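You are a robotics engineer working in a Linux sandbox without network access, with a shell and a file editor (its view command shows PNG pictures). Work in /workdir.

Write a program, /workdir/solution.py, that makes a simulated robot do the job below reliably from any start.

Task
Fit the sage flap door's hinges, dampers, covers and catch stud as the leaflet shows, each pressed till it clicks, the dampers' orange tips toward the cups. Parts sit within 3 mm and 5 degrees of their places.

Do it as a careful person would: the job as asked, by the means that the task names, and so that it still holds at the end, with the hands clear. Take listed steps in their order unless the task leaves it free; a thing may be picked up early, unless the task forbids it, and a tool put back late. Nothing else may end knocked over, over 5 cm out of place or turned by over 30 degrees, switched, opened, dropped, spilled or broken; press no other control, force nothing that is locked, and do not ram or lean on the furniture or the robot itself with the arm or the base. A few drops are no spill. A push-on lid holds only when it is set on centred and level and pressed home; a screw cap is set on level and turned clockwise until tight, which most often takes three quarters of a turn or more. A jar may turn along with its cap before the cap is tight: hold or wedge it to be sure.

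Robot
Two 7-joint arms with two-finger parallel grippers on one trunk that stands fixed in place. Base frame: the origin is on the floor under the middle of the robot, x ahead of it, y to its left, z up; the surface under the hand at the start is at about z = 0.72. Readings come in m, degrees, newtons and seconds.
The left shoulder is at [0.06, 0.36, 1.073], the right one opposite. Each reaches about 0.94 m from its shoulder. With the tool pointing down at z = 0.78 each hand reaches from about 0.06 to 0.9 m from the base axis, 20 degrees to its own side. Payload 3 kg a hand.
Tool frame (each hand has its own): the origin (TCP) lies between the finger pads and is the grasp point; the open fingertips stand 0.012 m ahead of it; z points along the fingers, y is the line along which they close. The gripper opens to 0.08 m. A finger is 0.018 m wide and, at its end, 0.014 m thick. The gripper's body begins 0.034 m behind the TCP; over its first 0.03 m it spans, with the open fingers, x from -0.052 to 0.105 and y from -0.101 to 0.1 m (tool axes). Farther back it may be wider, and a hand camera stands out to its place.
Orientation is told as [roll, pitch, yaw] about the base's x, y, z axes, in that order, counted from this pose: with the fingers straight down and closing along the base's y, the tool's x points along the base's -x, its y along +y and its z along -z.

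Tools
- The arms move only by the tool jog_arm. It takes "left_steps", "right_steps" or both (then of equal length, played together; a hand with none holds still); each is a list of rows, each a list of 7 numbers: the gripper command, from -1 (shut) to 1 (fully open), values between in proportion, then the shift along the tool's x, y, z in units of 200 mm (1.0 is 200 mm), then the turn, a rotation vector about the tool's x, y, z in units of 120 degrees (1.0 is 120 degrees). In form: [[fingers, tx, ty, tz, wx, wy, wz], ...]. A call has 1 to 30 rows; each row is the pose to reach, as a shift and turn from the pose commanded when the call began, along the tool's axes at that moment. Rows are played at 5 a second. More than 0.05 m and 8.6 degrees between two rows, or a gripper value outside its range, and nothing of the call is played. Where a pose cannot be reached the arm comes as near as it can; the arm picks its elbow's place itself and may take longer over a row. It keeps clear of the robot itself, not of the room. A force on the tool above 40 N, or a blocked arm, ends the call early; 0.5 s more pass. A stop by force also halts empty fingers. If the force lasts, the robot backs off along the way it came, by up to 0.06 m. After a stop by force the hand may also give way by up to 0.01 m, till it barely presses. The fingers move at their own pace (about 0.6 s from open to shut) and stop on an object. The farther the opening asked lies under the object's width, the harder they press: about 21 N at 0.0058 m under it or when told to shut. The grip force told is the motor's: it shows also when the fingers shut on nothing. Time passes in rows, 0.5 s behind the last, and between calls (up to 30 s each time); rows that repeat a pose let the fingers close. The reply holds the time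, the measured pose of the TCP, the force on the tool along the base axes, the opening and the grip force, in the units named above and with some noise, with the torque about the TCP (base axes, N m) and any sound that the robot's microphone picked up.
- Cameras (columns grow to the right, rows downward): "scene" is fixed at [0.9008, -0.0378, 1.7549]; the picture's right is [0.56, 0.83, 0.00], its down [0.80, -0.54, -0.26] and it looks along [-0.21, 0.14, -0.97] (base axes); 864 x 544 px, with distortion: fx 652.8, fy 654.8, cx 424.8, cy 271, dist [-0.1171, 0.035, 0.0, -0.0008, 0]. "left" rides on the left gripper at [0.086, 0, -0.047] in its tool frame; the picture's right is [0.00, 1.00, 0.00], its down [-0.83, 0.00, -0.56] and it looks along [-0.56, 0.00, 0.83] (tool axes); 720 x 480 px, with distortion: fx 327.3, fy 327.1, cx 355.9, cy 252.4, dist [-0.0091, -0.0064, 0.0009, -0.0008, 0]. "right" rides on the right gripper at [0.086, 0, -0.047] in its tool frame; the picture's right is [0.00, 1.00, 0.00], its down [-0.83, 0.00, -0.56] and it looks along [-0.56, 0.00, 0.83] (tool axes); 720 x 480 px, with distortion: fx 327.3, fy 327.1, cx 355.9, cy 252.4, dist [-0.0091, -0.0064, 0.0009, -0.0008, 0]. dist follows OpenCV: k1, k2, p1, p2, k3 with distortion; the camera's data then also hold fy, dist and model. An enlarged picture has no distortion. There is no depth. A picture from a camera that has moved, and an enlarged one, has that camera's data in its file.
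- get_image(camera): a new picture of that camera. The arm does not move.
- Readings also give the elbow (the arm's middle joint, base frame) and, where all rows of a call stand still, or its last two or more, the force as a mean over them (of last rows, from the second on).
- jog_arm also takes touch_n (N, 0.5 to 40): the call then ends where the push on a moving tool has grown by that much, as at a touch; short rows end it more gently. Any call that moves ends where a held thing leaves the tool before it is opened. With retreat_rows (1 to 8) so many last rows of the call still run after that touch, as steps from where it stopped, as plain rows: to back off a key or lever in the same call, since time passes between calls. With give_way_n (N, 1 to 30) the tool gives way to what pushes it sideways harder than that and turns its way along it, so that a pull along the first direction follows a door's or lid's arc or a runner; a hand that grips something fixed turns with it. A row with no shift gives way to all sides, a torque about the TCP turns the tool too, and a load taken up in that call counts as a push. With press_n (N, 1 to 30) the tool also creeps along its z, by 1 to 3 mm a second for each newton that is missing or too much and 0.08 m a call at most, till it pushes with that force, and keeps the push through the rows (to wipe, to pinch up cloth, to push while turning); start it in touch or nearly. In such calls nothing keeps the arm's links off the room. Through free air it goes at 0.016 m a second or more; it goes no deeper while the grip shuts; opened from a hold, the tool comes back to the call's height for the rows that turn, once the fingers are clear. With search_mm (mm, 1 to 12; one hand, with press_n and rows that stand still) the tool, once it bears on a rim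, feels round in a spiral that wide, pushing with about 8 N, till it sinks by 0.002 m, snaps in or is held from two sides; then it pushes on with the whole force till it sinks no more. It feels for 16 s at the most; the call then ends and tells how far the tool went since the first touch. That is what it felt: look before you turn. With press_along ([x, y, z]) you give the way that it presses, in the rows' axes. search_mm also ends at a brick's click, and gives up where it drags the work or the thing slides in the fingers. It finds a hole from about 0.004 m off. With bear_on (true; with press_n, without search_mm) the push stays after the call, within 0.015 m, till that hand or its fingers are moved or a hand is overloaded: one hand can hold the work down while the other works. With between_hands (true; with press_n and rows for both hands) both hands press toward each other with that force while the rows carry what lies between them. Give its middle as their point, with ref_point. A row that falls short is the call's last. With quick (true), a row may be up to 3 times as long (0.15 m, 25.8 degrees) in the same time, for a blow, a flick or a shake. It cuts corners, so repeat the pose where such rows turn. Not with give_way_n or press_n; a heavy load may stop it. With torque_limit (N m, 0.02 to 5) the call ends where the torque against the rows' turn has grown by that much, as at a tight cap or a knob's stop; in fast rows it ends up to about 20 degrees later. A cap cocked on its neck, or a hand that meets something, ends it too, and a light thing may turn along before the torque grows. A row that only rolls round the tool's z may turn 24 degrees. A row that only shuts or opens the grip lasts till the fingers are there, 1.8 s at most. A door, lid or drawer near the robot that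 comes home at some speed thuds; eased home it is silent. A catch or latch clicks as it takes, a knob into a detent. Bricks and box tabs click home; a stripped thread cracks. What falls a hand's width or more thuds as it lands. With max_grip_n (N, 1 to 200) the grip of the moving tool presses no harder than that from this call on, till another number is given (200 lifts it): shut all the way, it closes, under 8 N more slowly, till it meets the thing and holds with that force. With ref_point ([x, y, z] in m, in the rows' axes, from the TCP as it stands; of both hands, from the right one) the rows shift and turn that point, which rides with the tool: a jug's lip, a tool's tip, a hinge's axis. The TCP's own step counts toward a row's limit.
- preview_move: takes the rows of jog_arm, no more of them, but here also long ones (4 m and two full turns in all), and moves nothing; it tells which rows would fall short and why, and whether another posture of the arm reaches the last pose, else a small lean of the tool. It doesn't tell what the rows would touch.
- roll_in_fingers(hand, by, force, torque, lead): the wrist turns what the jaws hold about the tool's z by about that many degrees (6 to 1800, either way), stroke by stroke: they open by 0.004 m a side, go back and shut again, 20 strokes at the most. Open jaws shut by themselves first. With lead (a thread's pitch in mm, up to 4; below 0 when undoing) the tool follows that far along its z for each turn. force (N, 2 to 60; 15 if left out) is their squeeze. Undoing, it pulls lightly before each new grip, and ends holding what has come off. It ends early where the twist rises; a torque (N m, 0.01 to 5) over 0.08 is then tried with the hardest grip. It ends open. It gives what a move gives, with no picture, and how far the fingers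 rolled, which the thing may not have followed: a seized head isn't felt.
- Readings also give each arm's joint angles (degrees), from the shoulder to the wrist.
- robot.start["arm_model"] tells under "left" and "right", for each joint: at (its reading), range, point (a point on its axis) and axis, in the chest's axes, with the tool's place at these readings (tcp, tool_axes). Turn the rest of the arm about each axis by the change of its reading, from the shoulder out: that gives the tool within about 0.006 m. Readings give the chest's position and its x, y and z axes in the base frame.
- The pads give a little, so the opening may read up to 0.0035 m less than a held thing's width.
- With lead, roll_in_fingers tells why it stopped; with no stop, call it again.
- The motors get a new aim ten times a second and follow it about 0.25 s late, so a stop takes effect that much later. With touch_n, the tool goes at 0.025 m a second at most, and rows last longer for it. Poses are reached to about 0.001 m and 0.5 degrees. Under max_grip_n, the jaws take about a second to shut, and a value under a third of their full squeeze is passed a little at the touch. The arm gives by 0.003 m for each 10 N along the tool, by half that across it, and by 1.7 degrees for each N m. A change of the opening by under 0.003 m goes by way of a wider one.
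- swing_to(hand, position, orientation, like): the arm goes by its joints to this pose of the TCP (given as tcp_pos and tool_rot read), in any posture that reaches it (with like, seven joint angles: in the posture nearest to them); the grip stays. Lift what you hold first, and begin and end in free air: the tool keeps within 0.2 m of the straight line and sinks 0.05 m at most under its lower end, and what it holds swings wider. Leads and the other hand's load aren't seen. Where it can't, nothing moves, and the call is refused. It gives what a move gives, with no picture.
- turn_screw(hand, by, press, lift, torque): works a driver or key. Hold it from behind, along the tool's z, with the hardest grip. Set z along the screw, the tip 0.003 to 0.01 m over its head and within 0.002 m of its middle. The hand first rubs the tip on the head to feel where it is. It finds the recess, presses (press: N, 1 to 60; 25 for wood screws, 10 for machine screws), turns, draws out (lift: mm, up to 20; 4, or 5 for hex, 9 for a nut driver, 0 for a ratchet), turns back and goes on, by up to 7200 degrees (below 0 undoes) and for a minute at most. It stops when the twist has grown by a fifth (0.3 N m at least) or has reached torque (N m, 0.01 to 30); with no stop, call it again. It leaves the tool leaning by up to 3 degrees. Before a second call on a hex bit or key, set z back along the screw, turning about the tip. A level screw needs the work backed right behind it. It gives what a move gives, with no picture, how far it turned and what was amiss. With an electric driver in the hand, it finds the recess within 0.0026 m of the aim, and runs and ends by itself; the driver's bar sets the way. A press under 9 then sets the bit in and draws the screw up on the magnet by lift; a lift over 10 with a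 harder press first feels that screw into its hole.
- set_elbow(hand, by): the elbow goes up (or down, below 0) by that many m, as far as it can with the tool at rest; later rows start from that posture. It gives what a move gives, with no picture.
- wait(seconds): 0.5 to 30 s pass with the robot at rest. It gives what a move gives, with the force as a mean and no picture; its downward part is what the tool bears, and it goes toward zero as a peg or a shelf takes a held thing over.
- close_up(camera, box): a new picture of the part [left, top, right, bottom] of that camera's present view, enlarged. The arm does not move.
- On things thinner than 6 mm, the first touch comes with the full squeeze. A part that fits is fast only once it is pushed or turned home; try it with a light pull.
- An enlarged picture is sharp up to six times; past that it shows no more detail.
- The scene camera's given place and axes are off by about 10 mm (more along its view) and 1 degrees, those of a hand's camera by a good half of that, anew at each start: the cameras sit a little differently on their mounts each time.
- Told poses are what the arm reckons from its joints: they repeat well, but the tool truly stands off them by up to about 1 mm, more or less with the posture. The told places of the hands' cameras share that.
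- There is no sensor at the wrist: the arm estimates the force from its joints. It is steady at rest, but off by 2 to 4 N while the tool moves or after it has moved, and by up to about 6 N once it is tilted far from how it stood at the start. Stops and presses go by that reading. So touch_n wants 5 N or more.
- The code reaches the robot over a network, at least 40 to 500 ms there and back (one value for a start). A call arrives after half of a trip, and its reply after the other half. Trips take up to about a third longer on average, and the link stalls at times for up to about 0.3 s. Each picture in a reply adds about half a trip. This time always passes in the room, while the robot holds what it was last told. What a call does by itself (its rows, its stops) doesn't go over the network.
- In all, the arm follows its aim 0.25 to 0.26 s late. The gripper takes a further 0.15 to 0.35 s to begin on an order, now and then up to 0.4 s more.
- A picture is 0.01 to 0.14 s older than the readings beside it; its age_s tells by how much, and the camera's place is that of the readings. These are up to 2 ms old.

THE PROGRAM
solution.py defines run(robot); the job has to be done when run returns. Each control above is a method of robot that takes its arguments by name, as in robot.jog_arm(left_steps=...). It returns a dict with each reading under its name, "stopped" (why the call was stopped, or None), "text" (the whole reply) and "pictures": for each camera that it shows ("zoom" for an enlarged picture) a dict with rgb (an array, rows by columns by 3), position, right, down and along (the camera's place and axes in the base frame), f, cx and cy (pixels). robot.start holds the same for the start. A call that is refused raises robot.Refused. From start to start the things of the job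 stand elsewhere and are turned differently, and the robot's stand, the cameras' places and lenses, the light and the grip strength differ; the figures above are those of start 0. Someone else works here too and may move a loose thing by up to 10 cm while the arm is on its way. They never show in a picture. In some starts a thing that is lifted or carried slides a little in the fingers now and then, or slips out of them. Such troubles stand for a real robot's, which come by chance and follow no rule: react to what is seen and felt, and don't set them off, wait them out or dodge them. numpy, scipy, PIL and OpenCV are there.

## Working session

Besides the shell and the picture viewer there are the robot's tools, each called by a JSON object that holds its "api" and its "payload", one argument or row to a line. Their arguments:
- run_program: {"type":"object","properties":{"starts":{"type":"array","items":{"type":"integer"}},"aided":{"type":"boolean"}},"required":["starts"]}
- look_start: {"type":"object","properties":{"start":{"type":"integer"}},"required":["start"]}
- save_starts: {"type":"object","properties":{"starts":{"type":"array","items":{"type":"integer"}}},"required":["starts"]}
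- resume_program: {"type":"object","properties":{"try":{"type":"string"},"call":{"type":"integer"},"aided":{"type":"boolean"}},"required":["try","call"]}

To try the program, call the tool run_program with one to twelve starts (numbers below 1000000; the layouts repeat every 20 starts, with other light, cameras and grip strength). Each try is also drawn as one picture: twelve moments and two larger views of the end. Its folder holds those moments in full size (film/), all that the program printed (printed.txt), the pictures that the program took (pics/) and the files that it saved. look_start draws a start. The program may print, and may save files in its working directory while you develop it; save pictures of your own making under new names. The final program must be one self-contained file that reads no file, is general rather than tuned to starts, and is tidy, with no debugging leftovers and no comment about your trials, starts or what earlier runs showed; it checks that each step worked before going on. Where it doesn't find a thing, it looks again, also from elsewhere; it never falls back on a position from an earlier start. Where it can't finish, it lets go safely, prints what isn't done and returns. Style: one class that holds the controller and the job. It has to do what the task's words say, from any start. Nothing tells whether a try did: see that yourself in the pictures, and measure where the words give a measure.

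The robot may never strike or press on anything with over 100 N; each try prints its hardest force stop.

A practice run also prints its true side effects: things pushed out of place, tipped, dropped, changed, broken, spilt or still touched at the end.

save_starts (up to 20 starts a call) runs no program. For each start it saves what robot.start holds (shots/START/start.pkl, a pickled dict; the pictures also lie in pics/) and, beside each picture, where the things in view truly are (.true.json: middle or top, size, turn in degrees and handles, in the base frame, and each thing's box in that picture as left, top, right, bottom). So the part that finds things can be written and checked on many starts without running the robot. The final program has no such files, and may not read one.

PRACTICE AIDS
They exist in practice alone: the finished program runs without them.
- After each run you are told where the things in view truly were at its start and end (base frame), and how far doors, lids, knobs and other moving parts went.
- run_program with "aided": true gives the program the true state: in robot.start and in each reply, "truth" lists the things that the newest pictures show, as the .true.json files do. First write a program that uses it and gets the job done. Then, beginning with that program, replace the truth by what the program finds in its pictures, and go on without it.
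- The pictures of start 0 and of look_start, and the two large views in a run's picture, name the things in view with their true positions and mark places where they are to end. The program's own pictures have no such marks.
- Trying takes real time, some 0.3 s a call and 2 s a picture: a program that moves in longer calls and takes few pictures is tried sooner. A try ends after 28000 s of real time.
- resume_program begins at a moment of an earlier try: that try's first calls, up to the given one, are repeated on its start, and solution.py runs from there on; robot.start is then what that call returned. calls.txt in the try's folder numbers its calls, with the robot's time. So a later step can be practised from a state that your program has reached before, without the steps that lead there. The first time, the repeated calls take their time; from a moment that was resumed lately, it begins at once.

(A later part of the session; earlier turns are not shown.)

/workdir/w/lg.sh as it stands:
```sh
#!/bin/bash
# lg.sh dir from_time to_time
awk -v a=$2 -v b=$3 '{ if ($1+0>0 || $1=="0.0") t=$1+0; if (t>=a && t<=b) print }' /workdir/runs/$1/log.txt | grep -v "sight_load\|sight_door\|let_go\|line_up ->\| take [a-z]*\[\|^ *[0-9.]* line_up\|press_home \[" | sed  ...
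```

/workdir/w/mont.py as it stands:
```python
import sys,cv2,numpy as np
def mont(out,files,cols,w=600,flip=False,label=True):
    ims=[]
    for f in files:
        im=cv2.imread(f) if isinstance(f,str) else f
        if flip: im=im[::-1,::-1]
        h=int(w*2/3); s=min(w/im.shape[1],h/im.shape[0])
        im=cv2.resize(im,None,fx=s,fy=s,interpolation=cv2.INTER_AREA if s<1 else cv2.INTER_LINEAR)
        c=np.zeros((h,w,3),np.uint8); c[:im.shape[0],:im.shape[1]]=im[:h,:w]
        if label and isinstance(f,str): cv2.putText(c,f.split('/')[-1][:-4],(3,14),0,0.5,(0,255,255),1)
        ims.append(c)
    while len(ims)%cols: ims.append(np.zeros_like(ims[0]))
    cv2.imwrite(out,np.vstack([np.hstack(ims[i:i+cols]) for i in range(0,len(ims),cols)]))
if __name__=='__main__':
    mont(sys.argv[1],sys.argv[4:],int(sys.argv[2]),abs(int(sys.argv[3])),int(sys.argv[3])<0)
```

```bash
cd /workdir && sed -n 420,520p src/f_job.py; cat src/d_arm.py; cat w/hooks.py
```

```text
            require(self.feel_down(hand, tool, 8) < 0.003, "the fingers met something at the door")
            self.set_fingers(hand, hold.closed)
        way = door_way(world.door, slide.goal)[1:31] @ inverse(world.door)
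        self.play({hand: way @ self.tool(hand) for hand in HANDS})
        for hand, hold in slide.holds.items():
            self.set_fingers(hand, hold.opening)
        for hand in HANDS:
            self.rise(hand, 0.05)
        world.door = slide.goal
        self.survey()

    def inspect(self):
        """Looks at all the fitted parts, and opens the sites of those that have come off."""
        world = self.world
        for site in world.done[::-1]:
            tools, costs = site_reach(world.door, site)
            hand, grasp = np.unravel_index(costs.argmin(), costs.shape)
            self.hover(HANDS[hand], tools[grasp], 0.045)
            around = apply(world.door @ site.seat, disc(0.05, 0.01))
            self.sight_door(self.look(HANDS[hand], around), site.seat)
            if not self.sits_home(HANDS[hand], site):
                world.done = [other for other in world.done if other is not site]
        self.sounds["pop"] = 0
        self.survey()

    # ------------------------------------------------------------ the job

    def advance(self):
        """Does the next thing that the job needs."""
        world = self.world
        if not world.slide and site_strain(world.door, open_sites(world)) == np.inf:
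            world.slide = door_move(world)
            require(world.slide, "the door can't be brought within reach")
        movable = [part for part in world.loose if taking_now(world, part).min() < np.inf]
        for part in movable:
            if not part.set_aside and in_the_way(world, part):
                return self.set_aside(part)
        if world.slide:
            return self.slide_door()
        kind = open_sites(world)[0].kind
        options = [(fitting_move(present_relief(world, part), kind, taking_now(world, part), part.at,
                                 world.door @ site.seat).cost, part, site)
                   for part in world.loose if part.kind == kind for site in open_sites(world, kind)]
        require(options, f"no {kind} is found")
        cost, part, site = min(options, key=lambda option: option[0])
        if cost < np.inf:
            return self.fit_part(part, site)
        movable = [other for other in movable if not other.set_aside]
        require(movable, f"the {kind} can't be taken")
        return self.set_aside(min(movable, key=lambda other: gap(other.at, part.at)[0]))

    def recover(self):
        """Gets the empty hands clear and puts back what is held."""
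        self.world.failures.append(self.aim)
        for hand in HANDS:
            with contextlib.suppress(*self.troubles):
                if self.tool(hand)[2, 3] < 1.03 and not (self.load and self.load.hand == hand):
                    self.back_off(hand)
        if self.load:
            with contextlib.suppress(*self.troubles):
                self.park(OTHER[self.load.hand])
                self.put_down(self.load.part.at)
        if self.load:
            with contextlib.suppress(*self.troubles):
                self.feel_down(self.load.hand, shifted(self.tool(self.load.hand), -0.11 * UP), 6)
                self.let_go()

    def work(self):
        for _ in range(14):
            try:
                if self.world.door is None:
                    self.calibrate()
                self.survey()
                for _ in range(30):
                    if self.sounds["pop"]:
                        self.inspect()
                    if open_sites(self.world):
                        self.advance()
            except self.troubles as trouble:
                print(f"Setback: {trouble}.")
                self.recover()
            if not open_sites(self.world):
                break
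        with contextlib.suppress(*self.troubles):
            self.park(*HANDS)
        left = ", ".join(site.name for site in open_sites(self.world))
        print(f"Not done: {left}." if left else "All parts are fitted.")


def run(robot):
    DoorFitter(robot).work()


# ---------------------------------------------------------------- the arms and their grasps

HANDS = ("left", "right")
OTHER = {"left": "right", "right": "left"}
SHOULDERS = {"left": np.array([0.06, 0.36, 1.073]), "right": np.array([0.06, -0.36, 1.073])}
SIDE = {"left": 1, "right": -1}
DOWN = np.diag([-1.0, 1.0, -1.0, 1.0])


def tool_pose(position, yaw, lean=0.0):
    """Fingers down; a lean above 0 lifts the camera's side."""
    return pose(position, 0, lean, yaw) @ DOWN


def wrist_turn(hand, degrees):
    """The tool's turn against the arm's direction, counted the way that the wrist can make it."""
    return SIDE[hand] * ((SIDE[hand] * degrees + 225) % 360 - 225)


def strain(hand, tools):
    """The cost of reaching tool poses: near 0 where it is easy, infinite where it can't be done."""
    arm = tools[..., :3, 3] - 0.207 * tools[..., :3, 2] - SHOULDERS[hand]
    x, y, z = np.moveaxis(np.einsum("...ij,...i->...j", tools[..., :3, :3], arm), -1, 0)
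    stretch = np.hypot(np.hypot(x, y) - 0.088, z)
    turn = np.abs(SIDE[hand] * wrist_turn(hand, np.degrees(np.arctan2(-y, -x))) + 45)
    across = np.linalg.norm(tools[..., :2, 3] - SHOULDERS[hand][:2] * [1, -1], axis=-1)
    cost = (stretch / 2 + np.maximum(stretch - 0.66, 0) / 0.04 + np.maximum(turn - 130, 0) / 40
            + np.maximum(0.42 - across, 0) / 0.1)
    possible = (stretch < 0.703) & (stretch > 0.24) & (turn < 152) & (across > 0.34)
    return np.where(possible, cost, np.inf)


def meeting_pose(tools):
    """The pose in the air at which a part is handed over, given both hands' poses on it."""
    left_on_top = tools["left"][2, 2] < 0
    poses = np.array([pose((0.47, 0, 1.0), pitch=turn) @ pose(roll=-90 if left_on_top else 90)
                      for turn in range(0, 360, 15)])
    costs = [strain(hand, poses @ tools[hand]) + (poses @ tools[hand])[:, 2, 0] / -10
             for hand in HANDS]
    return poses[np.sum(costs, axis=0).argmin()]


def straight(start, end, step):
    """Poses along the straight way, a step (m) apart at the most."""
    distance, angle = gap(start, end)
    count = int(max(distance / step, angle / 7)) + 1
    return [between(start, end, (k + 1) / count) for k in range(count)]


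def swing(hand, start, end, step):
    """Poses along a way round the shoulder on which the wrist stays within its range."""
    def polar(tool):
        x, y, z = tool[:3, 3] - SHOULDERS[hand]
        bearing = np.degrees(np.arctan2(y, x))
        local = pose(yaw=-bearing) @ tool @ DOWN
        lean = unit(np.cross(UP, local[:3, 2])) * np.radians(tilt_of(local))
        turn = wrist_turn(hand, yaw_of(twist(np.r_[0, 0, 0, -lean]) @ local))
        return np.r_[bearing, np.hypot(x, y), z, turn, lean]

    def tool_at(bearing, radius, z, turn, *lean):
        return (pose(SHOULDERS[hand], yaw=bearing) @ twist([radius, 0, z, *lean])
                @ pose(yaw=turn) @ DOWN)

    ends = polar(start), polar(end)
    ends[1][0] = ends[0][0] + (ends[1][0] - ends[0][0] + 180) % 360 - 180
    fine = [tool_at(*values) for values in np.linspace(*ends, 9)]
    rows = 8 * max(max(np.divide(gap(a, b), (step, step * 175))) for a, b in zip(fine, fine[1:]))
    return [tool_at(*values) for values in np.linspace(*ends, int(rows) + 2)[1:]]


def finger_shape(opening):
    """Both fingers, in the tool's frame."""
    shape, inner = new_shape(), opening / MM / 2
    for side in (-1, 1):
        add_box(shape, (-9.5, 9.5), (side * (inner - 0.6), side * (inner + 15)), (-10, 12.5), edges=False)
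        add_box(shape, (-11, 11), (side * inner, side * (inner + 27)), (-34, -8), edges=False)
    return shape


@functools.cache
def hand_points(opening):
    """Points on the underside of the fingers and the gripper's body, in the tool's frame."""
    def lattice(x, y, z, spacing):
        return list(itertools.product(*(np.linspace(a, b, int(np.ceil((b - a) / spacing)) + 1)
                                        for a, b in (x, y, z))))

    finger = (lattice((-9, 9), (0, 14), (12, 12), 3.5) + lattice((-9, 9), (0, 15), (0, 0), 4)
              + lattice((-10, 10), (0, 20), (-10, -10), 4) + lattice((-11, 11), (0, 27), (-22, -22), 5))
    finger = np.array(finger) * MM + [0, opening / 2, 0]
    body = lattice((-52, 105), (-101, 101), (-34, -34), 7) + lattice((-52, 105), (-101, 101), (-64, -64), 40)
    return np.vstack([finger, finger * [1, -1, 1], np.array(body) * MM])


def new_hold(tool, opening, cost, **more):
    """A place of the tool on a thing, in the thing's frame, with the opening on the way there."""
    return SimpleNamespace(tool=tool, opening=opening, cost=cost,
                           points=apply(tool, hand_points(opening)), **more)


def grasps_of(spots, spins, width, fits=True):
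    """Grasps from above; spots hold y and z (mm) of the TCP and a cost. Only those with fits
    leave the part free to be pressed in."""
    return [new_hold(tool_pose(np.array([0, y, z + abs(lean) / 7]) * MM, spin, lean),
                     (width + slack) * MM, cost + abs(lean) / 40 + 0.7 * (slack < 12),
                     width=width * MM, fits=fits)
            for (y, z, cost), spin, lean, slack
            in itertools.product(spots, spins, (0, 10, -10, 20, -20), (12, 6))]


def grasps_round(centre, spins, width, leans=range(50, 311, 10), depths=(0, 4, 8, 11)):
    """Grasps for a part that doesn't lie the right way up; the TCP stays depth (mm) short of
    the centre."""
    return [new_hold(tool_pose(np.multiply(centre, MM), spin, lean) @ pose(-depth * MM * UP),
                     (width + 12) * MM, depth / 8, width=width * MM, fits=False)
            for spin, lean, depth in itertools.product(spins, leans, depths)]


SIDEWISE, ENDWISE = (90, -90), (0, 180)
GRASPS = {
    "hinge": (grasps_of([(16, 21, 0), (16, 25, 0.6)], SIDEWISE, 17.8)
              + grasps_of([(28, 23, 0.8), (50, 24, 1.2)], SIDEWISE, 17.8, fits=False)
              + grasps_round((0, 0, -6), ENDWISE, 34.6, depths=(4, 8))),
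    "damper": (grasps_of([(0, 10, 0), (0, 15, 0.6)], SIDEWISE, 24.3)
               + grasps_of([(-6, 13, 1.5)], ENDWISE, 39.1, fits=False)
               + grasps_round((0, 0, 5), SIDEWISE, 24.3)
               + grasps_round((0, -6, 8), ENDWISE, 39.1, depths=(0, 4, 7))),
    "cover": (grasps_of([(0, 5, 0), (0, 8.5, 0.6)], SIDEWISE, 24.3)
              + grasps_of([(0, 8.5, 1.5)], ENDWISE, 33, fits=False)
              + grasps_round((0, 0, -2), SIDEWISE, 24.3)
              + grasps_round((0, 0, 1), ENDWISE, 33, depths=(0, 4, 7))),
    "stud": (grasps_of([(0, 14.5, 0)], SAME["stud"], 18)
             + grasps_round((0, 0, 5.5), SIDEWISE, 18, leans=(110, 120, 130, 230, 240, 250))
             + grasps_round((0, 0, -13), SAME["stud"], 7.6, leans=[180], depths=[0]))}

# To slide the door, one hand pinches the wall behind a cup hole and the other forks a corner.
PINCHES = [new_hold(tool_pose((cup + [0, 18.25, 4]) * MM, spin, lean), 0.014, lean / 20, closed=0)
           for cup in CUPS for spin in (0, 180) for lean in (0, 10)]
FORKS = [new_hold(tool_pose(np.array([x * 173.6, y * 83.6, abs(lean) / 7 - 1]) * MM,
                            x * y * 45 + spin, lean), 0.048, abs(lean) / 20, closed=0.038)
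         for x in (-1, 1) for y in (-1, 1) for spin in (0, 180) for lean in (0, 15, -15)]


# ================================================================ development hooks
import pickle, time, traceback
_n=[0]; _log=open('log.txt','w'); _F=[None]
def _say(*a):
    print('%6.1f'%(_F[0].readings['time_s'] if _F[0] else 0),*a,file=_log,flush=True)
def _fmt(X): return 'None' if X is None else '[%.1f %.1f %.1f | %.1f %.1f %.1f]'%(*X[:3,3]*1e3,*Rotation.from_matrix(X[:3,:3]).as_euler('xyz',degrees=True))
def _name(shape):
    for k,v in list(SHAPES.items())+[('door',DOOR),('rack',RACK),('leaflet',LEAFLET)]:
        if v is shape: return k
    return 'site'
def _draw(v,items,name):
    im=(255*(np.ascontiguousarray(v.rgb[:,:,::-1])/255.)**0.7).astype(np.uint8)
    for sh,T in items:
        for p in edges(v,sh,T)[1]: cv2.circle(im,(int(p[0]*16),int(p[1]*16)),16,(0,255,0),-1,cv2.LINE_AA,4)
    _n[0]+=1; fn='o%03d_%s'%(_n[0],name); cv2.imwrite(fn+'.jpg',im); return fn
def _bare(v): return dict(rgb=cv2.imencode('.png',v.rgb)[1],f=v.f,centre=v.centre,pose=v.pose,cover=v.cover,tool=v.cover[0][1] if v.cover else None)
_best_fit=best_fit
def best_fit(view,shape,starts,firm,*a,**k):
    m,at=_best_fit(view,shape,starts,firm,*a,**k)
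    fn=_draw(view,[(shape,at)] if at is not None else [],_name(shape))
    if len(view.cover): pickle.dump((_bare(view),shape,starts,at),open(fn+'.pkl','wb'))
    _say('   fit',fn,'%.2f'%m,_fmt(at))
    return m,at
_find_parts=find_parts
def find_parts(view,hue,world):
    t=time.process_time(); parts,cl=_find_parts(view,hue,world)
    fn=_draw(view,loose_things(parts)+fixtures(world)+[(DOOR,world.door)],'survey')
    pickle.dump((_bare(view),{**vars(world),'slide':None,'done':[s.name for s in world.done]}),open(fn+'.pkl','wb'))
    _say('   parts',fn,'%.0fs'%(time.process_time()-t),'door',_fmt(world.door),'clutter',len(cl),*['\n          '+p.kind+_fmt(p.at)+' %.2f'%p.mark for p in parts])
    return parts,cl
def _short(a):
    if isinstance(a,np.ndarray) and a.shape==(4,4): return _fmt(a)
    if isinstance(a,SimpleNamespace): return getattr(a,'name',None) or (a.kind+_fmt(a.at) if hasattr(a,'kind') else ('goal'+_fmt(a.goal) if hasattr(a,'goal') else ('%s cost %.1f grasp %s open %.0f'%(a.hand,a.cost,_fmt(a.grasp.tool@DOWN),a.grasp.opening*1e3) if hasattr(a,'grasp') else '.')))
    if isinstance(a,float): return '%.4f'%a
    return '' if callable(a) else str(a)[:60]
def _wrap(name):
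    f=getattr(DoorFitter,name)
    def g(self,*a,**k):
        _F[0]=self; _say(name,*map(_short,a),*[f'{x}={_short(y)}' for x,y in k.items()])
        r=f(self,*a,**k)
        if name=='calibrate': _say('  corr',*[c+_fmt(x) for c,x in self.corrections.items()],'door',_fmt(self.world.door))
        if name=='sight_load': _say('   held',_fmt(self.load.held))
        if r is not None and name!='sight_load': _say('  ',name,'->',_short(r))
        return r
    setattr(DoorFitter,name,g)
for _m in vars(DoorFitter).copy():
    if not _m.startswith('_') and _m not in 'view_of hand_room plans stand_back grip tool width push play follow move rise set_fingers travel park hover carrier zoom look advance work feel_down'.split(): _wrap(_m)
_play=DoorFitter.play
def _p(self,ways,**o):
    _F[0]=self
    try: return _play(self,ways,**o)
    finally:
        r=self.readings; extra=[x[:60 if 'as much as was asked' in x else 170] for x in r['text'].split('\n') if not x.startswith(('left','right','chest','time_s')) and x.strip()]
        for h,w in ways.items():
            d,a=gap(self.tool(h),w[-1])
            if o or extra or d>0.004 or a>1 or len(ways)>1 or (self.openings[h]==0 and len(w)==3): _say('     play',h,len(w),{k:v for k,v in o.items() if k!='press_along'},'left',np.round((self.tool(h)-w[-1])[:3,3]*1e3,1),'%.1fdeg'%a,'z %.1f'%(self.tool(h)[2,3]*1e3),'F',r.get(h+'_mean force',r[h+'_contact_force']),'w',r[h+'_width'],*extra,*(['J',r[h+'_joint angles']] if d>0.004 and not o else []))
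DoorFitter.play=_p
_print=print
def print(*a,**k):
    _print(*a,**k)
    if 'file' not in k: _say('##',*a)
def run(robot):
    t=time.time(); f=DoorFitter(robot); f.troubles=(RuntimeError,robot.Refused)
    try: f.work()
    except Exception: print(traceback.format_exc()[-900:])
    print('sim %.0fs real %.0fs cpu %.0fs'%(f.readings['time_s'],time.time()-t,time.process_time()))
```

```bash
cd /workdir && cat runs/016_start65/printed.txt | head -40; w/lg.sh 016_start65 0 2000 150 | grep -v "^ *[0-9.]* *\(jog\|move\|follow\)" | wc -l; grep -n "approach\|trouble\|rror" runs/016_start65/log.txt | cut -c1-220 | head -60
```

```text
Setback: the damper isn't where it was seen.
Setback: the damper has shifted too far in the fingers.
Setback: the damper can't be taken.
Setback: the damper can't be taken.
Setback: the damper can't be taken.
Setback: the damper can't be taken.
Setback: the damper can't be taken.
Setback: the damper can't be taken.
Setback: the damper can't be taken.
Setback: a move fell short.
Setback: the damper can't be taken.
Setback: a move fell short.
Setback: the damper can't be taken.
Setback: the damper can't be taken.
Not done: damper 2, cover 1, cover 2, stud.
sim 2161s real 1573s cpu 407s
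714
52: 176.5 approach hinge[610.7 130.8 737.2 | -17.4 1.3 5.2] 
56: 211.3    approach -> left cost 0.4 grasp [0.0 16.0 22.4 | 0.0 10.0 -90.0] open 30
86: 237.4 approach hinge[568.2 -98.6 737.3 | -16.5 0.8 47.5] 
90: 258.9    approach -> right cost 0.6 grasp [0.0 16.0 22.4 | 0.0 -10.0 90.0] open 30
120: 287.1 approach damper[504.9 -2.1 729.6 | 1.0 1.0 149.2] 
138: 324.5 approach damper[494.7 -54.4 729.7 | 1.1 0.1 144.2] 
142: 347.2    approach -> left cost 0.6 grasp [0.0 0.0 11.4 | 0.0 -10.0 90.0] open 36
182: 394.2 approach damper[494.6 -55.0 729.6 | 1.2 0.2 144.5] 
186: 415.9    approach -> left cost 0.8 grasp [0.0 0.0 11.4 | 0.0 10.0 -90.0] open 36
216: 448.2 approach cover[432.4 -4.9 731.8 | -0.5 1.4 31.8] 
220: 457.8    approach -> left cost 2.3 grasp [0.0 0.0 5.0 | 0.0 0.0 -90.0] open 36
233: 483.8 approach stud[428.7 236.4 730.0 | 0.1 0.1 -0.0] 
239: 492.8    approach -> left cost 2.4 grasp [0.0 0.0 17.4 | 0.0 20.0 -60.0] open 30
252: 518.0 approach cover[586.6 -180.7 731.8 | -0.5 -0.5 -136.3] 
256: 539.4    approach -> right cost 2.1 grasp [0.0 0.0 5.0 | 0.0 0.0 90.0] open 36
279: 574.7 approach cover[610.4 47.8 751.6 | 0.7 -1.1 103.7] 
283: 598.7    approach -> left cost 1.8 grasp [0.0 0.0 5.0 | 0.0 0.0 90.0] open 36
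295: 625.3 approach stud[624.4 -10.4 749.8 | 0.7 0.2 0.0] 
301: 651.2    approach -> right cost 0.8 grasp [0.0 0.0 14.5 | 0.0 0.0 30.0] open 30
313: 678.3 approach cover[661.2 -157.5 751.4 | -0.5 0.1 -75.5] 
317: 692.2    approach -> right cost 1.8 grasp [0.0 0.0 5.0 | 0.0 0.0 -90.0] open 36
339: 728.2 approach cover[611.7 46.6 751.6 | -0.5 1.3 -75.3] 
343: 752.2    approach -> left cost 1.4 grasp [0.0 0.0 5.0 | 0.0 0.0 90.0] open 36
355: 772.7 approach stud[625.9 -11.4 749.8 | 0.2 0.1 -0.0] 
361: 798.7    approach -> right cost 0.8 grasp [0.0 0.0 14.5 | 0.0 0.0 30.0] open 30
373: 824.9 approach cover[660.9 -157.1 751.4 | -0.7 -1.9 -75.4] 
377: 851.3    approach -> left cost 2.9 grasp [0.0 0.0 7.9 | 0.0 -20.0 90.0] open 36
399: 888.3 approach cover[611.6 46.6 751.6 | 0.7 -2.0 104.6] 
403: 913.9    approach -> left cost 1.8 grasp [0.0 0.0 5.0 | 0.0 0.0 90.0] open 36
415: 940.2 approach stud[625.4 -11.5 749.8 | 0.2 0.1 -0.0] 
421: 962.6    approach -> right cost 0.8 grasp [0.0 0.0 14.5 | 0.0 0.0 30.0] open 30
433: 986.1 approach cover[696.4 -49.8 751.4 | -0.1 -0.1 103.5] 
437: 999.8    approach -> right cost 1.9 grasp [0.0 0.0 5.0 | 0.0 0.0 90.0] open 36
459:1039.3 approach cover[614.0 41.6 751.6 | 0.5 -2.4 105.3] 
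463:1062.6    approach -> left cost 1.8 grasp [0.0 0.0 5.0 | 0.0 0.0 90.0] open 36
475:1089.1 approach stud[625.6 -11.8 749.8 | -0.1 -0.0 0.0] 
481:1112.0    approach -> right cost 0.8 grasp [0.0 0.0 14.5 | 0.0 0.0 30.0] open 30
493:1135.5 approach cover[698.5 -55.5 751.4 | -0.1 0.1 103.9] 
497:1147.6    approach -> right cost 2.0 grasp [0.0 0.0 5.0 | 0.0 0.0 90.0] open 36
519:1189.9 approach cover[611.5 46.1 751.5 | -0.8 2.5 -75.1] 
523:1213.1    approach -> left cost 1.4 grasp [0.0 0.0 5.0 | 0.0 0.0 90.0] open 36
535:1232.8 approach stud[625.9 -11.4 749.8 | 0.2 0.4 -0.0] 
541:1257.1    approach -> right cost 0.8 grasp [0.0 0.0 14.5 | 0.0 0.0 30.0] open 30
553:1280.0 approach cover[697.5 -55.6 751.5 | 0.2 0.2 59.1] 
557:1290.0    approach -> right cost 1.9 grasp [0.0 0.0 5.0 | 0.0 0.0 90.0] open 36
579:1328.1 approach cover[611.9 46.5 751.5 | 0.8 -1.8 104.7] 
583:1352.1    approach -> left cost 1.8 grasp [0.0 0.0 5.0 | 0.0 0.0 90.0] open 36
595:1378.5 approach stud[625.4 -11.1 749.8 | 0.2 -0.0 -0.0] 
601:1402.0    approach -> right cost 0.8 grasp [0.0 0.0 14.5 | 0.0 0.0 90.0] open 30
613:1426.2 approach cover[716.3 -67.4 751.4 | -0.0 -0.3 -75.7] 
617:1435.5    approach -> right cost 1.6 grasp [0.0 0.0 5.0 | 0.0 0.0 -90.0] open 36
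639:1471.1 approach cover[612.5 46.7 751.6 | 0.7 -1.6 104.6] 
643:1493.0    approach -> left cost 1.8 grasp [0.0 0.0 5.0 | 0.0 0.0 90.0] open 36
655:1519.1 approach stud[625.7 -10.8 749.8 | 0.6 -0.0 -0.0] 
661:1541.9    approach -> right cost 0.8 grasp [0.0 0.0 14.5 | 0.0 0.0 90.0] open 30
673:1565.1 approach cover[711.7 -51.7 751.5 | -0.0 0.2 104.2] 
687:1601.5 approach cover[612.9 41.5 751.6 | -0.6 1.7 -75.9] 
691:1623.1    approach -> left cost 1.5 grasp [0.0 0.0 5.0 | 0.0 0.0 90.0] open 36
703:1644.1 approach stud[625.6 -10.5 749.8 | 0.4 0.3 -0.0] 
709:1668.9    approach -> right cost 0.8 grasp [0.0 0.0 14.5 | 0.0 0.0 90.0] open 30
```

```bash
cd /workdir && w/lg.sh 016_start65 100 450 200; ls runs/016_start65 | grep survey | head; cat w/show.py; cat w/dev.py
```

```text
 122.2 fit o015_site 0.79 [774.6 83.5 740.9 | -0.0 0.0 -52.9]
 122.2 fit o016_site 0.79 [774.5 83.6 741.0 | -0.1 0.0 -52.9]
 126.9 play left 7 {'touch_n': 8} left [-0.2 0.5 0.3] 0.3deg z 745.2 F [-2.9, -0.2, -1.3] w 0.0135
 128.7 play left 3 {} left [0.2 0.3 0.3] 0.4deg z 745.5 F [-2.71, -0.79, -0.43] w 0.0037
 139.7 fit o017_site 0.67 [814.0 -249.3 741.0 | 0.1 0.1 -52.7]
 139.7 fit o018_site 0.67 [814.0 -249.2 741.0 | 0.1 0.1 -52.7]
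 144.4 play right 7 {'touch_n': 8} left [ 0.5 0.4 -0.4] 0.2deg z 739.6 F [0.4, 0.6, -2.1] w 0.048
 149.7 play left 15 {} left [0.6 1.9 0.5] 0.8deg z 745.0 F [0.3, 4.2, -0.3] w 0.0037
 149.7 play right 15 {} left [-0.5 0.1 0.5] 0.6deg z 740.0 F [2.5, -0.8, -1.2] w 0.038
 157.5 survey
 176.5 fit o019_site 0.82 [705.1 -84.6 740.7 | -0.2 -0.1 -76.1]
 176.5 parts o020_survey 20s door [705.1 -84.6 740.8 | 0.0 0.0 -76.1] clutter 9 
 hinge[610.7 130.8 737.2 | -17.4 1.3 5.2] 0.58 
 hinge[568.2 -98.6 737.3 | -16.5 0.8 47.5] 0.49 
 damper[504.9 -2.1 729.6 | 1.0 1.0 149.2] 0.62 
 stud[428.7 236.5 729.9 | 0.2 0.1 -0.0] 0.60 
 damper[351.2 61.9 729.5 | -1.1 -0.7 70.8] 0.59 
 cover[586.6 -180.6 731.7 | -0.2 -0.5 -136.3] 0.57 
 cover[432.4 -4.9 731.8 | -0.5 1.7 31.7] 0.55
 176.5 fit_part hinge[610.7 130.8 737.2 | -17.4 1.3 5.2] hinge 1
 176.5 approach hinge[610.7 130.8 737.2 | -17.4 1.3 5.2] 
 211.3 sight_part left hinge[610.7 130.8 737.2 | -17.4 1.3 5.2]
 211.3 fit o021_hinge 0.64 [610.0 130.8 737.9 | -18.9 -0.1 4.9]
 211.3 fit o022_hinge 0.64 [610.0 130.9 738.0 | -18.9 -0.0 4.9]
 211.3 approach -> left cost 0.4 grasp [0.0 16.0 22.4 | 0.0 10.0 -90.0] open 30
 216.7 play left 9 {'touch_n': 8} left [ 0.5 0.3 -0. ] 0.1deg z 753.9 F [-2.4, -0.8, -0.8] w 0.03
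 218.5 play left 3 {} left [-0.1 -0.2 0.2] 0.1deg z 754.1 F [-2.17, -0.24, -0.99] w 0.0177
 [0.71107927 0.04357027 
 224.7 fit o023_hinge 0.57 [743.8 42.7 777.9 | -2.1 0.4 -76.2]
 224.7 fit o024_hinge 0.57 [743.9 42.7 778.1 | -2.4 0.4 -76.1]
 224.7 held [-19.9 0.1 17.6 | 167.9 -0.5 90.3]
 224.7 fit o025_site 0.72 [744.1 43.4 741.0 | -0.1 0.1 -76.2]
 224.7 fit o026_site 0.72 [744.1 43.4 741.0 | -0.1 0.1 -76.2]
 [0.71108269 0.04352342 
 228.3 fit o027_hinge 0.56 [744.5 43.4 762.4 | -0.3 0.5 -76.2]
 228.3 fit o028_hinge 0.56 [744.5 43.4 762.4 | -0.3 0.5 -76.2]
 228.3 held [-19.9 0.1 17.4 | 167.4 -0.7 90.4]
 228.3 fit o029_site 0.68 [743.9 43.6 740.9 | -0.1 0.1 -76.2]
 228.3 fit o030_site 0.68 [743.9 43.6 740.9 | -0.1 0.1 -76.2]
 232.8 play left 5 {'touch_n': 7} left [ 0.1 -0. 4.7] 0.6deg z 764.8 F [0.2, -3.2, -2.1] w 0.0177 heard: snap TOUCH
 233.8 press_home -> True
 237.4 sits_home left hinge 1
 237.4 fit o031_hinge 0.57 [744.5 44.0 742.3 | -0.5 0.4 -76.1]
 237.4 sits_home -> True
 237.4 fit_part hinge[568.2 -98.6 737.3 | -16.5 0.8 47.5] hinge 2
 237.4 approach hinge[568.2 -98.6 737.3 | -16.5 0.8 47.5] 
 258.9 sight_part right hinge[568.2 -98.6 737.3 | -16.5 0.8 47.5]
 258.9 fit o032_hinge 0.56 [568.5 -99.3 736.7 | -18.7 0.3 47.5]
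 258.9 fit o033_hinge 0.56 [568.5 -99.3 736.7 | -18.7 0.3 47.5]
 258.9 approach -> right cost 0.6 grasp [0.0 16.0 22.4 | 0.0 -10.0 90.0] open 30
 264.0 play right 9 {'touch_n': 8} left [ 0.3 0.2 -0.2] 0.2deg z 752.6 F [0.6, 1.2, 0.0] w 0.03
 265.8 play right 3 {} left [0. 0. 0.] 0.5deg z 752.6 F [0.65, 1.58, -0.22] w 0.0175
 [ 0.76587971 -0.1796
 274.1 fit o034_hinge 0.62 [798.8 -180.7 775.6 | -0.2 0.1 -76.2]
 274.1 fit o035_hinge 0.62 [798.9 -180.6 775.5 | -0.1 0.2 -76.2]
 274.1 held [19.2 0.2 19.6 | 170.6 0.1 -89.8]
 274.1 fit o036_site 0.77 [799.6 -178.9 740.9 | -0.1 0.1 -76.1]
 274.1 fit o037_site 0.77 [799.5 -178.9 740.9 | -0.1 0.1 -76.1]
 [ 0.76657728 -0.1788
 277.9 fit o038_hinge 0.63 [799.6 -179.0 762.7 | 0.4 0.4 -76.2]
 277.9 fit o039_hinge 0.63 [799.6 -179.0 762.7 | 0.4 0.4 -76.2]
 277.9 held [19.0 0.2 19.9 | 170.7 0.0 -89.7]
 277.9 fit o040_site 0.77 [799.4 -178.9 741.0 | 0.0 0.1 -76.0]
 277.9 fit o041_site 0.77 [799.4 -178.9 741.0 | 0.0 0.1 -76.0]
 282.7 play right 5 {'touch_n': 7} left [0.3 0.3 2.4] 0.4deg z 764.1 F [1.1, 0.9, 2.6] w 0.0175 heard: snap
 283.7 press_home -> True
 287.1 sits_home right hinge 2
 287.1 fit o042_hinge 0.64 [799.3 -178.7 741.5 | 0.1 0.1 -75.6]
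 287.1 sits_home -> True
 287.1 fit_part damper[504.9 -2.1 729.6 | 1.0 1.0 149.2] damper 1
 287.1 approach damper[504.9 -2.1 729.6 | 1.0 1.0 149.2] 
 309.2 sight_part left damper[504.9 -2.1 729.6 | 1.0 1.0 149.2]
 309.2 fit o043_damper 0.05 [504.5 -2.4 729.9 | 1.0 1.0 149.0]
 309.2 fit o044_damper 0.11 [495.2 -7.3 729.8 | 1.0 0.9 149.8]
 309.2 fit o045_damper 0.11 [495.2 -7.4 729.9 | 1.0 0.9 150.3]
 309.2 fit o046_damper 0.16 [512.7 -5.8 734.5 | -89.9 0.1 -90.5]
 309.2 ## Setback: the damper isn't where it was seen.
 309.2 recover
 309.2 back_off left
 315.7 survey
 324.5 fit o047_site 0.64 [705.1 -84.6 741.0 | 0.0 -0.1 -76.1]
 324.5 parts o048_survey 6s door [705.1 -84.6 740.8 | 0.0 0.0 -76.1] clutter 9 
 stud[428.7 236.4 729.9 | 0.2 0.1 0.0] 0.61 
 damper[351.2 61.9 729.5 | -1.1 -0.6 70.8] 0.59 
 damper[494.7 -54.4 729.7 | 1.1 0.1 144.2] 0.59 
 cover[586.6 -180.7 731.8 | -0.2 -0.4 -136.3] 0.58 
 cover[432.4 -4.9 731.8 | -0.5 1.5 31.8] 0.56
 324.5 fit_part damper[494.7 -54.4 729.7 | 1.1 0.1 144.2] damper 1
 324.5 approach damper[494.7 -54.4 729.7 | 1.1 0.1 144.2] 
 347.2 sight_part left damper[494.7 -54.4 729.7 | 1.1 0.1 144.2]
 347.2 fit o049_damper 0.76 [494.9 -55.7 728.4 | -0.0 0.1 143.6]
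 347.2 fit o050_damper 0.76 [494.8 -55.9 728.2 | 0.1 0.1 143.6]
 347.2 approach -> left cost 0.6 grasp [0.0 0.0 11.4 | 0.0 -10.0 90.0] open 36
 352.7 play left 9 {'touch_n': 8} left [ 0.1 -0.1 0.6] 0.4deg z 740.4 F [-0.6, 0.4, -0.5] w 0.0365
 354.5 play left 3 {} left [0.2 0. 0.1] 0.5deg z 740.5 F [-0.82, 0.48, -1.02] w 0.0238
 [0.7330385 0.04909371 
 363.8 fit o051_damper 0.75 [765.3 50.2 800.0 | -0.3 -0.0 -76.0]
 363.8 fit o052_damper 0.76 [765.1 50.2 800.1 | -0.4 -0.0 -76.0]
 363.8 held [2.7 0.4 11.0 | 169.9 -0.2 -89.7]
 363.8 fit o053_site 0.58 [765.6 49.8 764.1 | -0.0 0.0 -76.0]
 363.8 fit o054_site 0.58 [765.6 49.8 764.1 | -0.0 0.0 -76.0]
 [0.73259937 0.04979113 
 367.7 fit o055_damper 0.74 [766.2 49.9 786.1 | 0.1 0.0 -76.2]
 367.7 fit o056_damper 0.74 [766.0 49.9 786.1 | 0.1 0.0 -76.1]
 367.7 held [2.7 0.4 10.9 | 169.9 -0.2 -89.6]
 367.7 fit o057_site 0.60 [765.7 49.6 764.2 | -0.2 0.0 -75.9]
 367.7 fit o058_site 0.60 [765.7 49.6 764.2 | -0.2 0.0 -75.9]
 367.7 ## Setback: the damper has shifted too far in the fingers.
 367.7 recover
 367.7 put_down [494.9 -55.7 728.4 | -0.0 0.1 143.6]
 376.7 play left 3 {} left [-0.3 0.1 0.4] 0.2deg z 770.2 F [-1.6, -2.2, -2.1] w 0.0238
 376.7 fit o059_damper 0.77 [495.5 -55.3 758.9 | -0.1 0.5 143.2]
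 376.7 fit o060_damper 0.77 [495.4 -55.4 758.9 | -0.0 0.5 143.2]
 376.7 held [2.7 0.5 11.0 | 170.0 -0.1 -89.7]
 380.7 play left 5 {'touch_n': 6} left [0.3 0.2 2.6] 0.3deg z 740.2 F [-3.1, 0.3, -0.6] w 0.0238 TOUCH
 384.1 survey
 394.2 fit o061_site 0.64 [705.1 -84.6 741.0 | 0.1 -0.1 -76.0]
 394.2 parts o062_survey 6s door [705.1 -84.6 740.8 | 0.0 0.0 -76.0] clutter 9 
 stud[428.7 236.4 730.0 | 0.1 0.1 -0.0] 0.61 
 damper[351.2 61.9 729.5 | -1.1 -0.5 70.8] 0.60 
 damper[494.6 -55.0 729.6 | 1.2 0.2 144.5] 0.59 
 cover[586.6 -180.7 731.8 | -0.5 -0.5 -136.3] 0.59 
 cover[432.4 -4.9 731.8 | -0.5 1.4 31.8] 0.55
 394.2 fit_part damper[494.6 -55.0 729.6 | 1.2 0.2 144.5] damper 1
 394.2 approach damper[494.6 -55.0 729.6 | 1.2 0.2 144.5] 
 415.9 sight_part left damper[494.6 -55.0 729.6 | 1.2 0.2 144.5]
 415.9 fit o063_damper 0.72 [494.0 -56.0 729.1 | 0.4 -0.3 144.0]
 415.9 fit o064_damper 0.73 [494.0 -55.9 728.9 | 0.3 -0.3 144.0]
 415.9 approach -> left cost 0.8 grasp [0.0 0.0 11.4 | 0.0 10.0 -90.0] open 36
 421.1 play left 9 {'touch_n': 8} left [-0.6 -0. 0.1] 0.3deg z 740.6 F [-1.1, -1.1, -1.5] w 0.0367
 422.9 play left 3 {} left [ 0. 0. -0.1] 0.0deg z 740.5 F [-1.11, -1.01, -1.76] w 0.0238
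 [0.73303328 0.04909003 
 435.2 fit o065_damper 0.73 [766.6 48.3 799.6 | 0.3 0.3 -76.2]
 435.2 fit o066_damper 0.73 [766.6 48.3 799.6 | 0.3 0.3 -76.2]
 435.2 held [-1.7 0.4 11.2 | 170.5 0.0 90.1]
 435.2 fit o067_site 0.62 [765.9 49.2 764.5 | -0.0 0.2 -76.2]
 435.2 fit o068_site 0.62 [766.0 49.2 764.6 | -0.1 0.2 -76.2]
 [0.7329277 0.04931106 
 439.1 fit o069_damper 0.64 [765.5 48.4 786.1 | -0.2 0.2 -76.1]
 439.1 fit o070_damper 0.64 [765.3 48.4 785.9 | -0.3 0.2 -76.1]
 439.1 held [-1.8 0.4 11.2 | 170.4 -0.1 90.1]
 439.1 fit o071_site 0.63 [766.3 49.2 764.3 | -0.1 0.2 -76.2]
 439.1 fit o072_site 0.63 [766.4 49.2 764.4 | -0.1 0.1 -76.1]
 443.9 play left 5 {'touch_n': 7} left [0.5 0.1 3.3] 0.2deg z 776.9 F [-3.0, 3.3, -1.2] w 0.0238 heard: snap TOUCH
 444.8 press_home -> True
 448.2 sits_home left damper 1
 448.2 fit o073_damper 0.69 [765.8 49.2 764.7 | -0.2 -0.1 -76.1]
 448.2 sits_home -> True
 448.2 set_aside cover[432.4 -4.9 731.8 | -0.5 1.4 31.8]
 448.2 approach cover[432.4 -4.9 731.8 | -0.5 1.4 31.8] 
o014_survey.jpg
o014_survey.pkl
o020_survey.jpg
o020_survey.pkl
o048_survey.jpg
o048_survey.pkl
o062_survey.jpg
o062_survey.pkl
o089_survey.jpg
o089_survey.pkl
import sys,cv2,glob,numpy as np
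d=sys.argv[1]; ims=[]; k=min(3,len(sys.argv)-2); W=1500//max(k,2); H=int(W*.75)
for n in sys.argv[2:]:
    f=glob.glob('/workdir/runs/%s/o%03d_*.jpg'%(d,int(n)))[0]; im=cv2.imread(f); s=min(W/im.shape[1],H/im.shape[0]); im=cv2.resize(im,None,fx=s,fy=s,interpolation=cv2.INTER_AREA); cv2.putText(im,n,(4,18),0,0.6,(0,0,255),2); ims.append(im)
H=max(i.shape[0] for i in ims); ims=[np.pad(i,((0,H-i.shape[0]),(0,W-i.shape[1]),(0,0))) for i in ims]; ims+=[0*ims[0]]*(-len(ims)%k)
cv2.imwrite('/workdir/w/a.png',np.vstack([np.hstack(ims[i:i+k]) for i in range(0,len(ims),k)]))
import sys,pickle,glob,json,time
sys.path.insert(0,'/workdir/w')
import numpy as np,cv2
for _f in sorted(glob.glob('/workdir/src/[a-e]_*.py')): exec(compile(open(_f).read(),_f,'exec'))
from mont import mont
np.set_printoptions(precision=2,suppress=True,linewidth=170)
def V(p,corr=np.eye(4),cover=()): return new_view(p['rgb'],p['f'],(p['cx'],p['cy']),camera_of(p)@corr,cover)
def draw(v,items,k=1,gamma=0.7):
    im=np.ascontiguousarray(v.rgb[:,:,::-1])
    im=(255*(im/255.)**gamma).astype(np.uint8)
    for sh,T in items:
        _,px,n=edges(v,sh,T)
        for p in px: cv2.circle(im,(int(p[0]*16),int(p[1]*16)),int(16*k),(0,255,0),-1,cv2.LINE_AA,4)
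    return im
def fmt(X): return str(np.round(X[:3,3]*1e3,1))+str(np.round(Rotation.from_matrix(X[:3,:3]).as_euler('xyz',degrees=True),1))
def unbare(d):
    v=new_view(cv2.imdecode(d['rgb'],1),d['f'],d['centre'],d['pose'],d['cover']); v.tool=d['tool']; return v
def survey_of(f):
    d,w=pickle.load(open(f,'rb')); w=SimpleNamespace(**w); w.done=[s for s in SITES if s.name in w.done]; w.failures=[]; return unbare(d),w
```

```bash
cd /workdir && python3 w/show.py 016_start65 62 55 && cat src/b_kit.py
```

```text
# ---------------------------------------------------------------- the kit and the bench
# The door's origin is the middle of its top face, with the cup holes toward +y. A hinge's origin
# is the middle of its cup, level with the door's face, with its arm along +y. A clip's origin is
# the middle of the face that rests on the hinge's arm; the stud's is the middle under its head.

BENCH_Z, MAT_Z, RACK_Z, DOOR_Z = 0.72, 0.722, 0.738, 0.7408
CUPS = [np.array([side * 115.0, 68.5, 0]) for side in (-1, 1)]
STUD_HOLE = np.array([0, -62.0, 0])
RACK_CUPS = [np.array([0, y, 0.0]) for y in (-75, 55)]
ARM_TOP = 23.3


def add_hinge_holes(shape, cup):
    add_hole(shape, cup, 17.5)
    for side in (-1, 1):
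        add_hole(shape, cup + [side * 22.75, -9.5, 0], 4.15, sides=16)


def add_board(shape, width, depth, thickness):
    """A board of which only the top face's rim counts as an edge."""
    rim = np.array([(-1, -1, 0), (1, -1, 0), (1, 1, 0), (-1, 1, 0)]) * [width / 2, depth / 2, 0]
    for k in range(4):
        add_edge(shape, rim[k - 1], rim[k], UP, np.cross(rim[k] - rim[k - 1], UP), crease=False)
    add_prism(shape, rim[:, :2], (-thickness, 0), edges=False)


def door_shape():
    shape = new_shape(4.0)
    add_box(shape, (-180, 180), (-90, 90), (-18.8, 0))
    shape.spacing = 1.5
    for cup in CUPS:
        add_hinge_holes(shape, cup)
    add_hole(shape, STUD_HOLE, 4.15, sides=16)
    return shape


def rack_shape():
    shape = new_shape(4.0)
    add_board(shape, 80, 287, 18)
    for cup in RACK_CUPS:
        add_hinge_holes(shape, cup)
        add_box(shape, (-21, 21), (cup[1] + 65, cup[1] + 75), (0, 10.3), creases=False)
    add_hole(shape, np.array([0, -124.0, 0]), 4.15, sides=16)
    return shape


def leaflet_shape():
    """The slanted stand; its origin is the middle of its low edge, on the bench."""
    shape = new_shape(6.0)
    add_prism(shape, [(0, 0), (306, 0), (265, 147), (0, 3)], (-210, 210), axis=0, edges=False)
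    sheet = np.array([(-210, 0, 3), (210, 0, 3), (210, 265, 147), (-210, 265, 147)], float)
    for k in range(4):
        add_edge(shape, sheet[k - 1], sheet[k], UP, UP, piece=0)
    return shape


def hinge_shape():
    shape = new_shape()
    add_box(shape, (-8.9, 8.9), (5, 78.2), (10.3, ARM_TOP), fillet=0.8)
    for y in (7.4, 38.3, 75.1):
        rib = [(y - 1.1, ARM_TOP), (y + 1.1, ARM_TOP), (y + 0.45, 26.7), (y - 0.45, 26.7)]
        add_prism(shape, rib, (-9, 9), axis=0, creases=False)
    for side in (-1, 1):
        add_box(shape, (side * 15, side * 30.8), (-17.4, -1), (0, 1.4), fillet=0.3)
        add_lathe(shape, (side * 22.75, -9.5, 0), [(-10, 2.5), (-8, 3.8), (0, 3.8)], sides=12)
    add_lathe(shape, (0, 0, 0), [(-11.5, 15.8), (-9.5, 17.3), (1.3, 17.3)])
    add_box(shape, (-7, 7), (0, 12), (8, 20.5), edges=False)
    add_hole(shape, np.array([0, 0, 1.3]), 15.4)
    return shape


def clip_shape(length, height, legs, fillet):
    shape, ends = new_shape(1.0), (-length / 2, length / 2)
    add_box(shape, (-12.15, 12.15), ends, (0, height), fillet=fillet, creases=False)
    leg = [(9.3, 0), (12.15, 0), (12.15, -legs), (10.8, -legs), (9.3, 2.3 - legs)]
    for side in (-1, 1):
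        add_prism(shape, [(side * x, z) for x, z in leg], ends, axis=1, creases=False)
    return shape


def damper_shape():
    shape = clip_shape(27, 14.3, 8.7, 2.1)
    for profile in ([(-21.5, 2.8), (-13.5, 2.8)], [(-25.6, 3), (-24.6, 4), (-22.5, 4), (-21.5, 3)]):
        add_lathe(shape, (0, 0, 9.2), profile, axis=1, sides=12)
    return shape


def stud_shape():
    shape = new_shape(1.0)
    add_lathe(shape, (0, 0, 0), [(0, 8), (1, 9), (10, 9), (11, 8)])
    add_lathe(shape, (0, 0, 0), [(-9, 2.2), (-6, 3.8), (0, 3.8)], sides=16)
    return shape


DOOR, RACK, LEAFLET = door_shape(), rack_shape(), leaflet_shape()
SHAPES = {"hinge": hinge_shape(), "damper": damper_shape(),
          "cover": clip_shape(33, 4, 10.85, 1.4), "stud": stud_shape()}

# Roll and pitch of each way in which a part can lie, the right way up first, and how many
# of them are usual.
RESTS = {"hinge": [(-19, 0), (-4, 0), (180, 0), (0, 130), (0, -130)],
         "damper": [(0, 0), (180, 0), (0, 90), (0, -90), (-90, 0), (51, 0)],
         "cover": [(0, 0), (180, 0), (0, 90), (90, 0)],
         "stud": [(0, 0), (180, 0), (90, 0)]}
USUAL = {"hinge": 2, "damper": 1, "cover": 1, "stud": 3}

# The colour of each piece of a part, where it tells anything.
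PAINT = {"hinge": ["grey"] + [None] * 9, "damper": ["slate", "slate", "slate", None, "orange"],
         "cover": ["black"] * 3, "stud": ["brass", "pale"]}

# The seats on the door in the leaflet's order, and the turns that leave a part the same.
SITES = [SimpleNamespace(name=f"{kind} {number}", kind=kind, seat=pose((cup + on_hinge) * MM))
         for kind, on_hinge in (("hinge", 0), ("damper", [0, 22.85, ARM_TOP]),
                                ("cover", [0, 56.7, ARM_TOP]))
         for number, cup in enumerate(CUPS, 1)]
SITES.append(SimpleNamespace(name="stud", kind="stud", seat=pose(STUD_HOLE * MM)))
SAME = {"hinge": [0], "damper": [0], "cover": [0, 180], "stud": range(0, 360, 30)}
```

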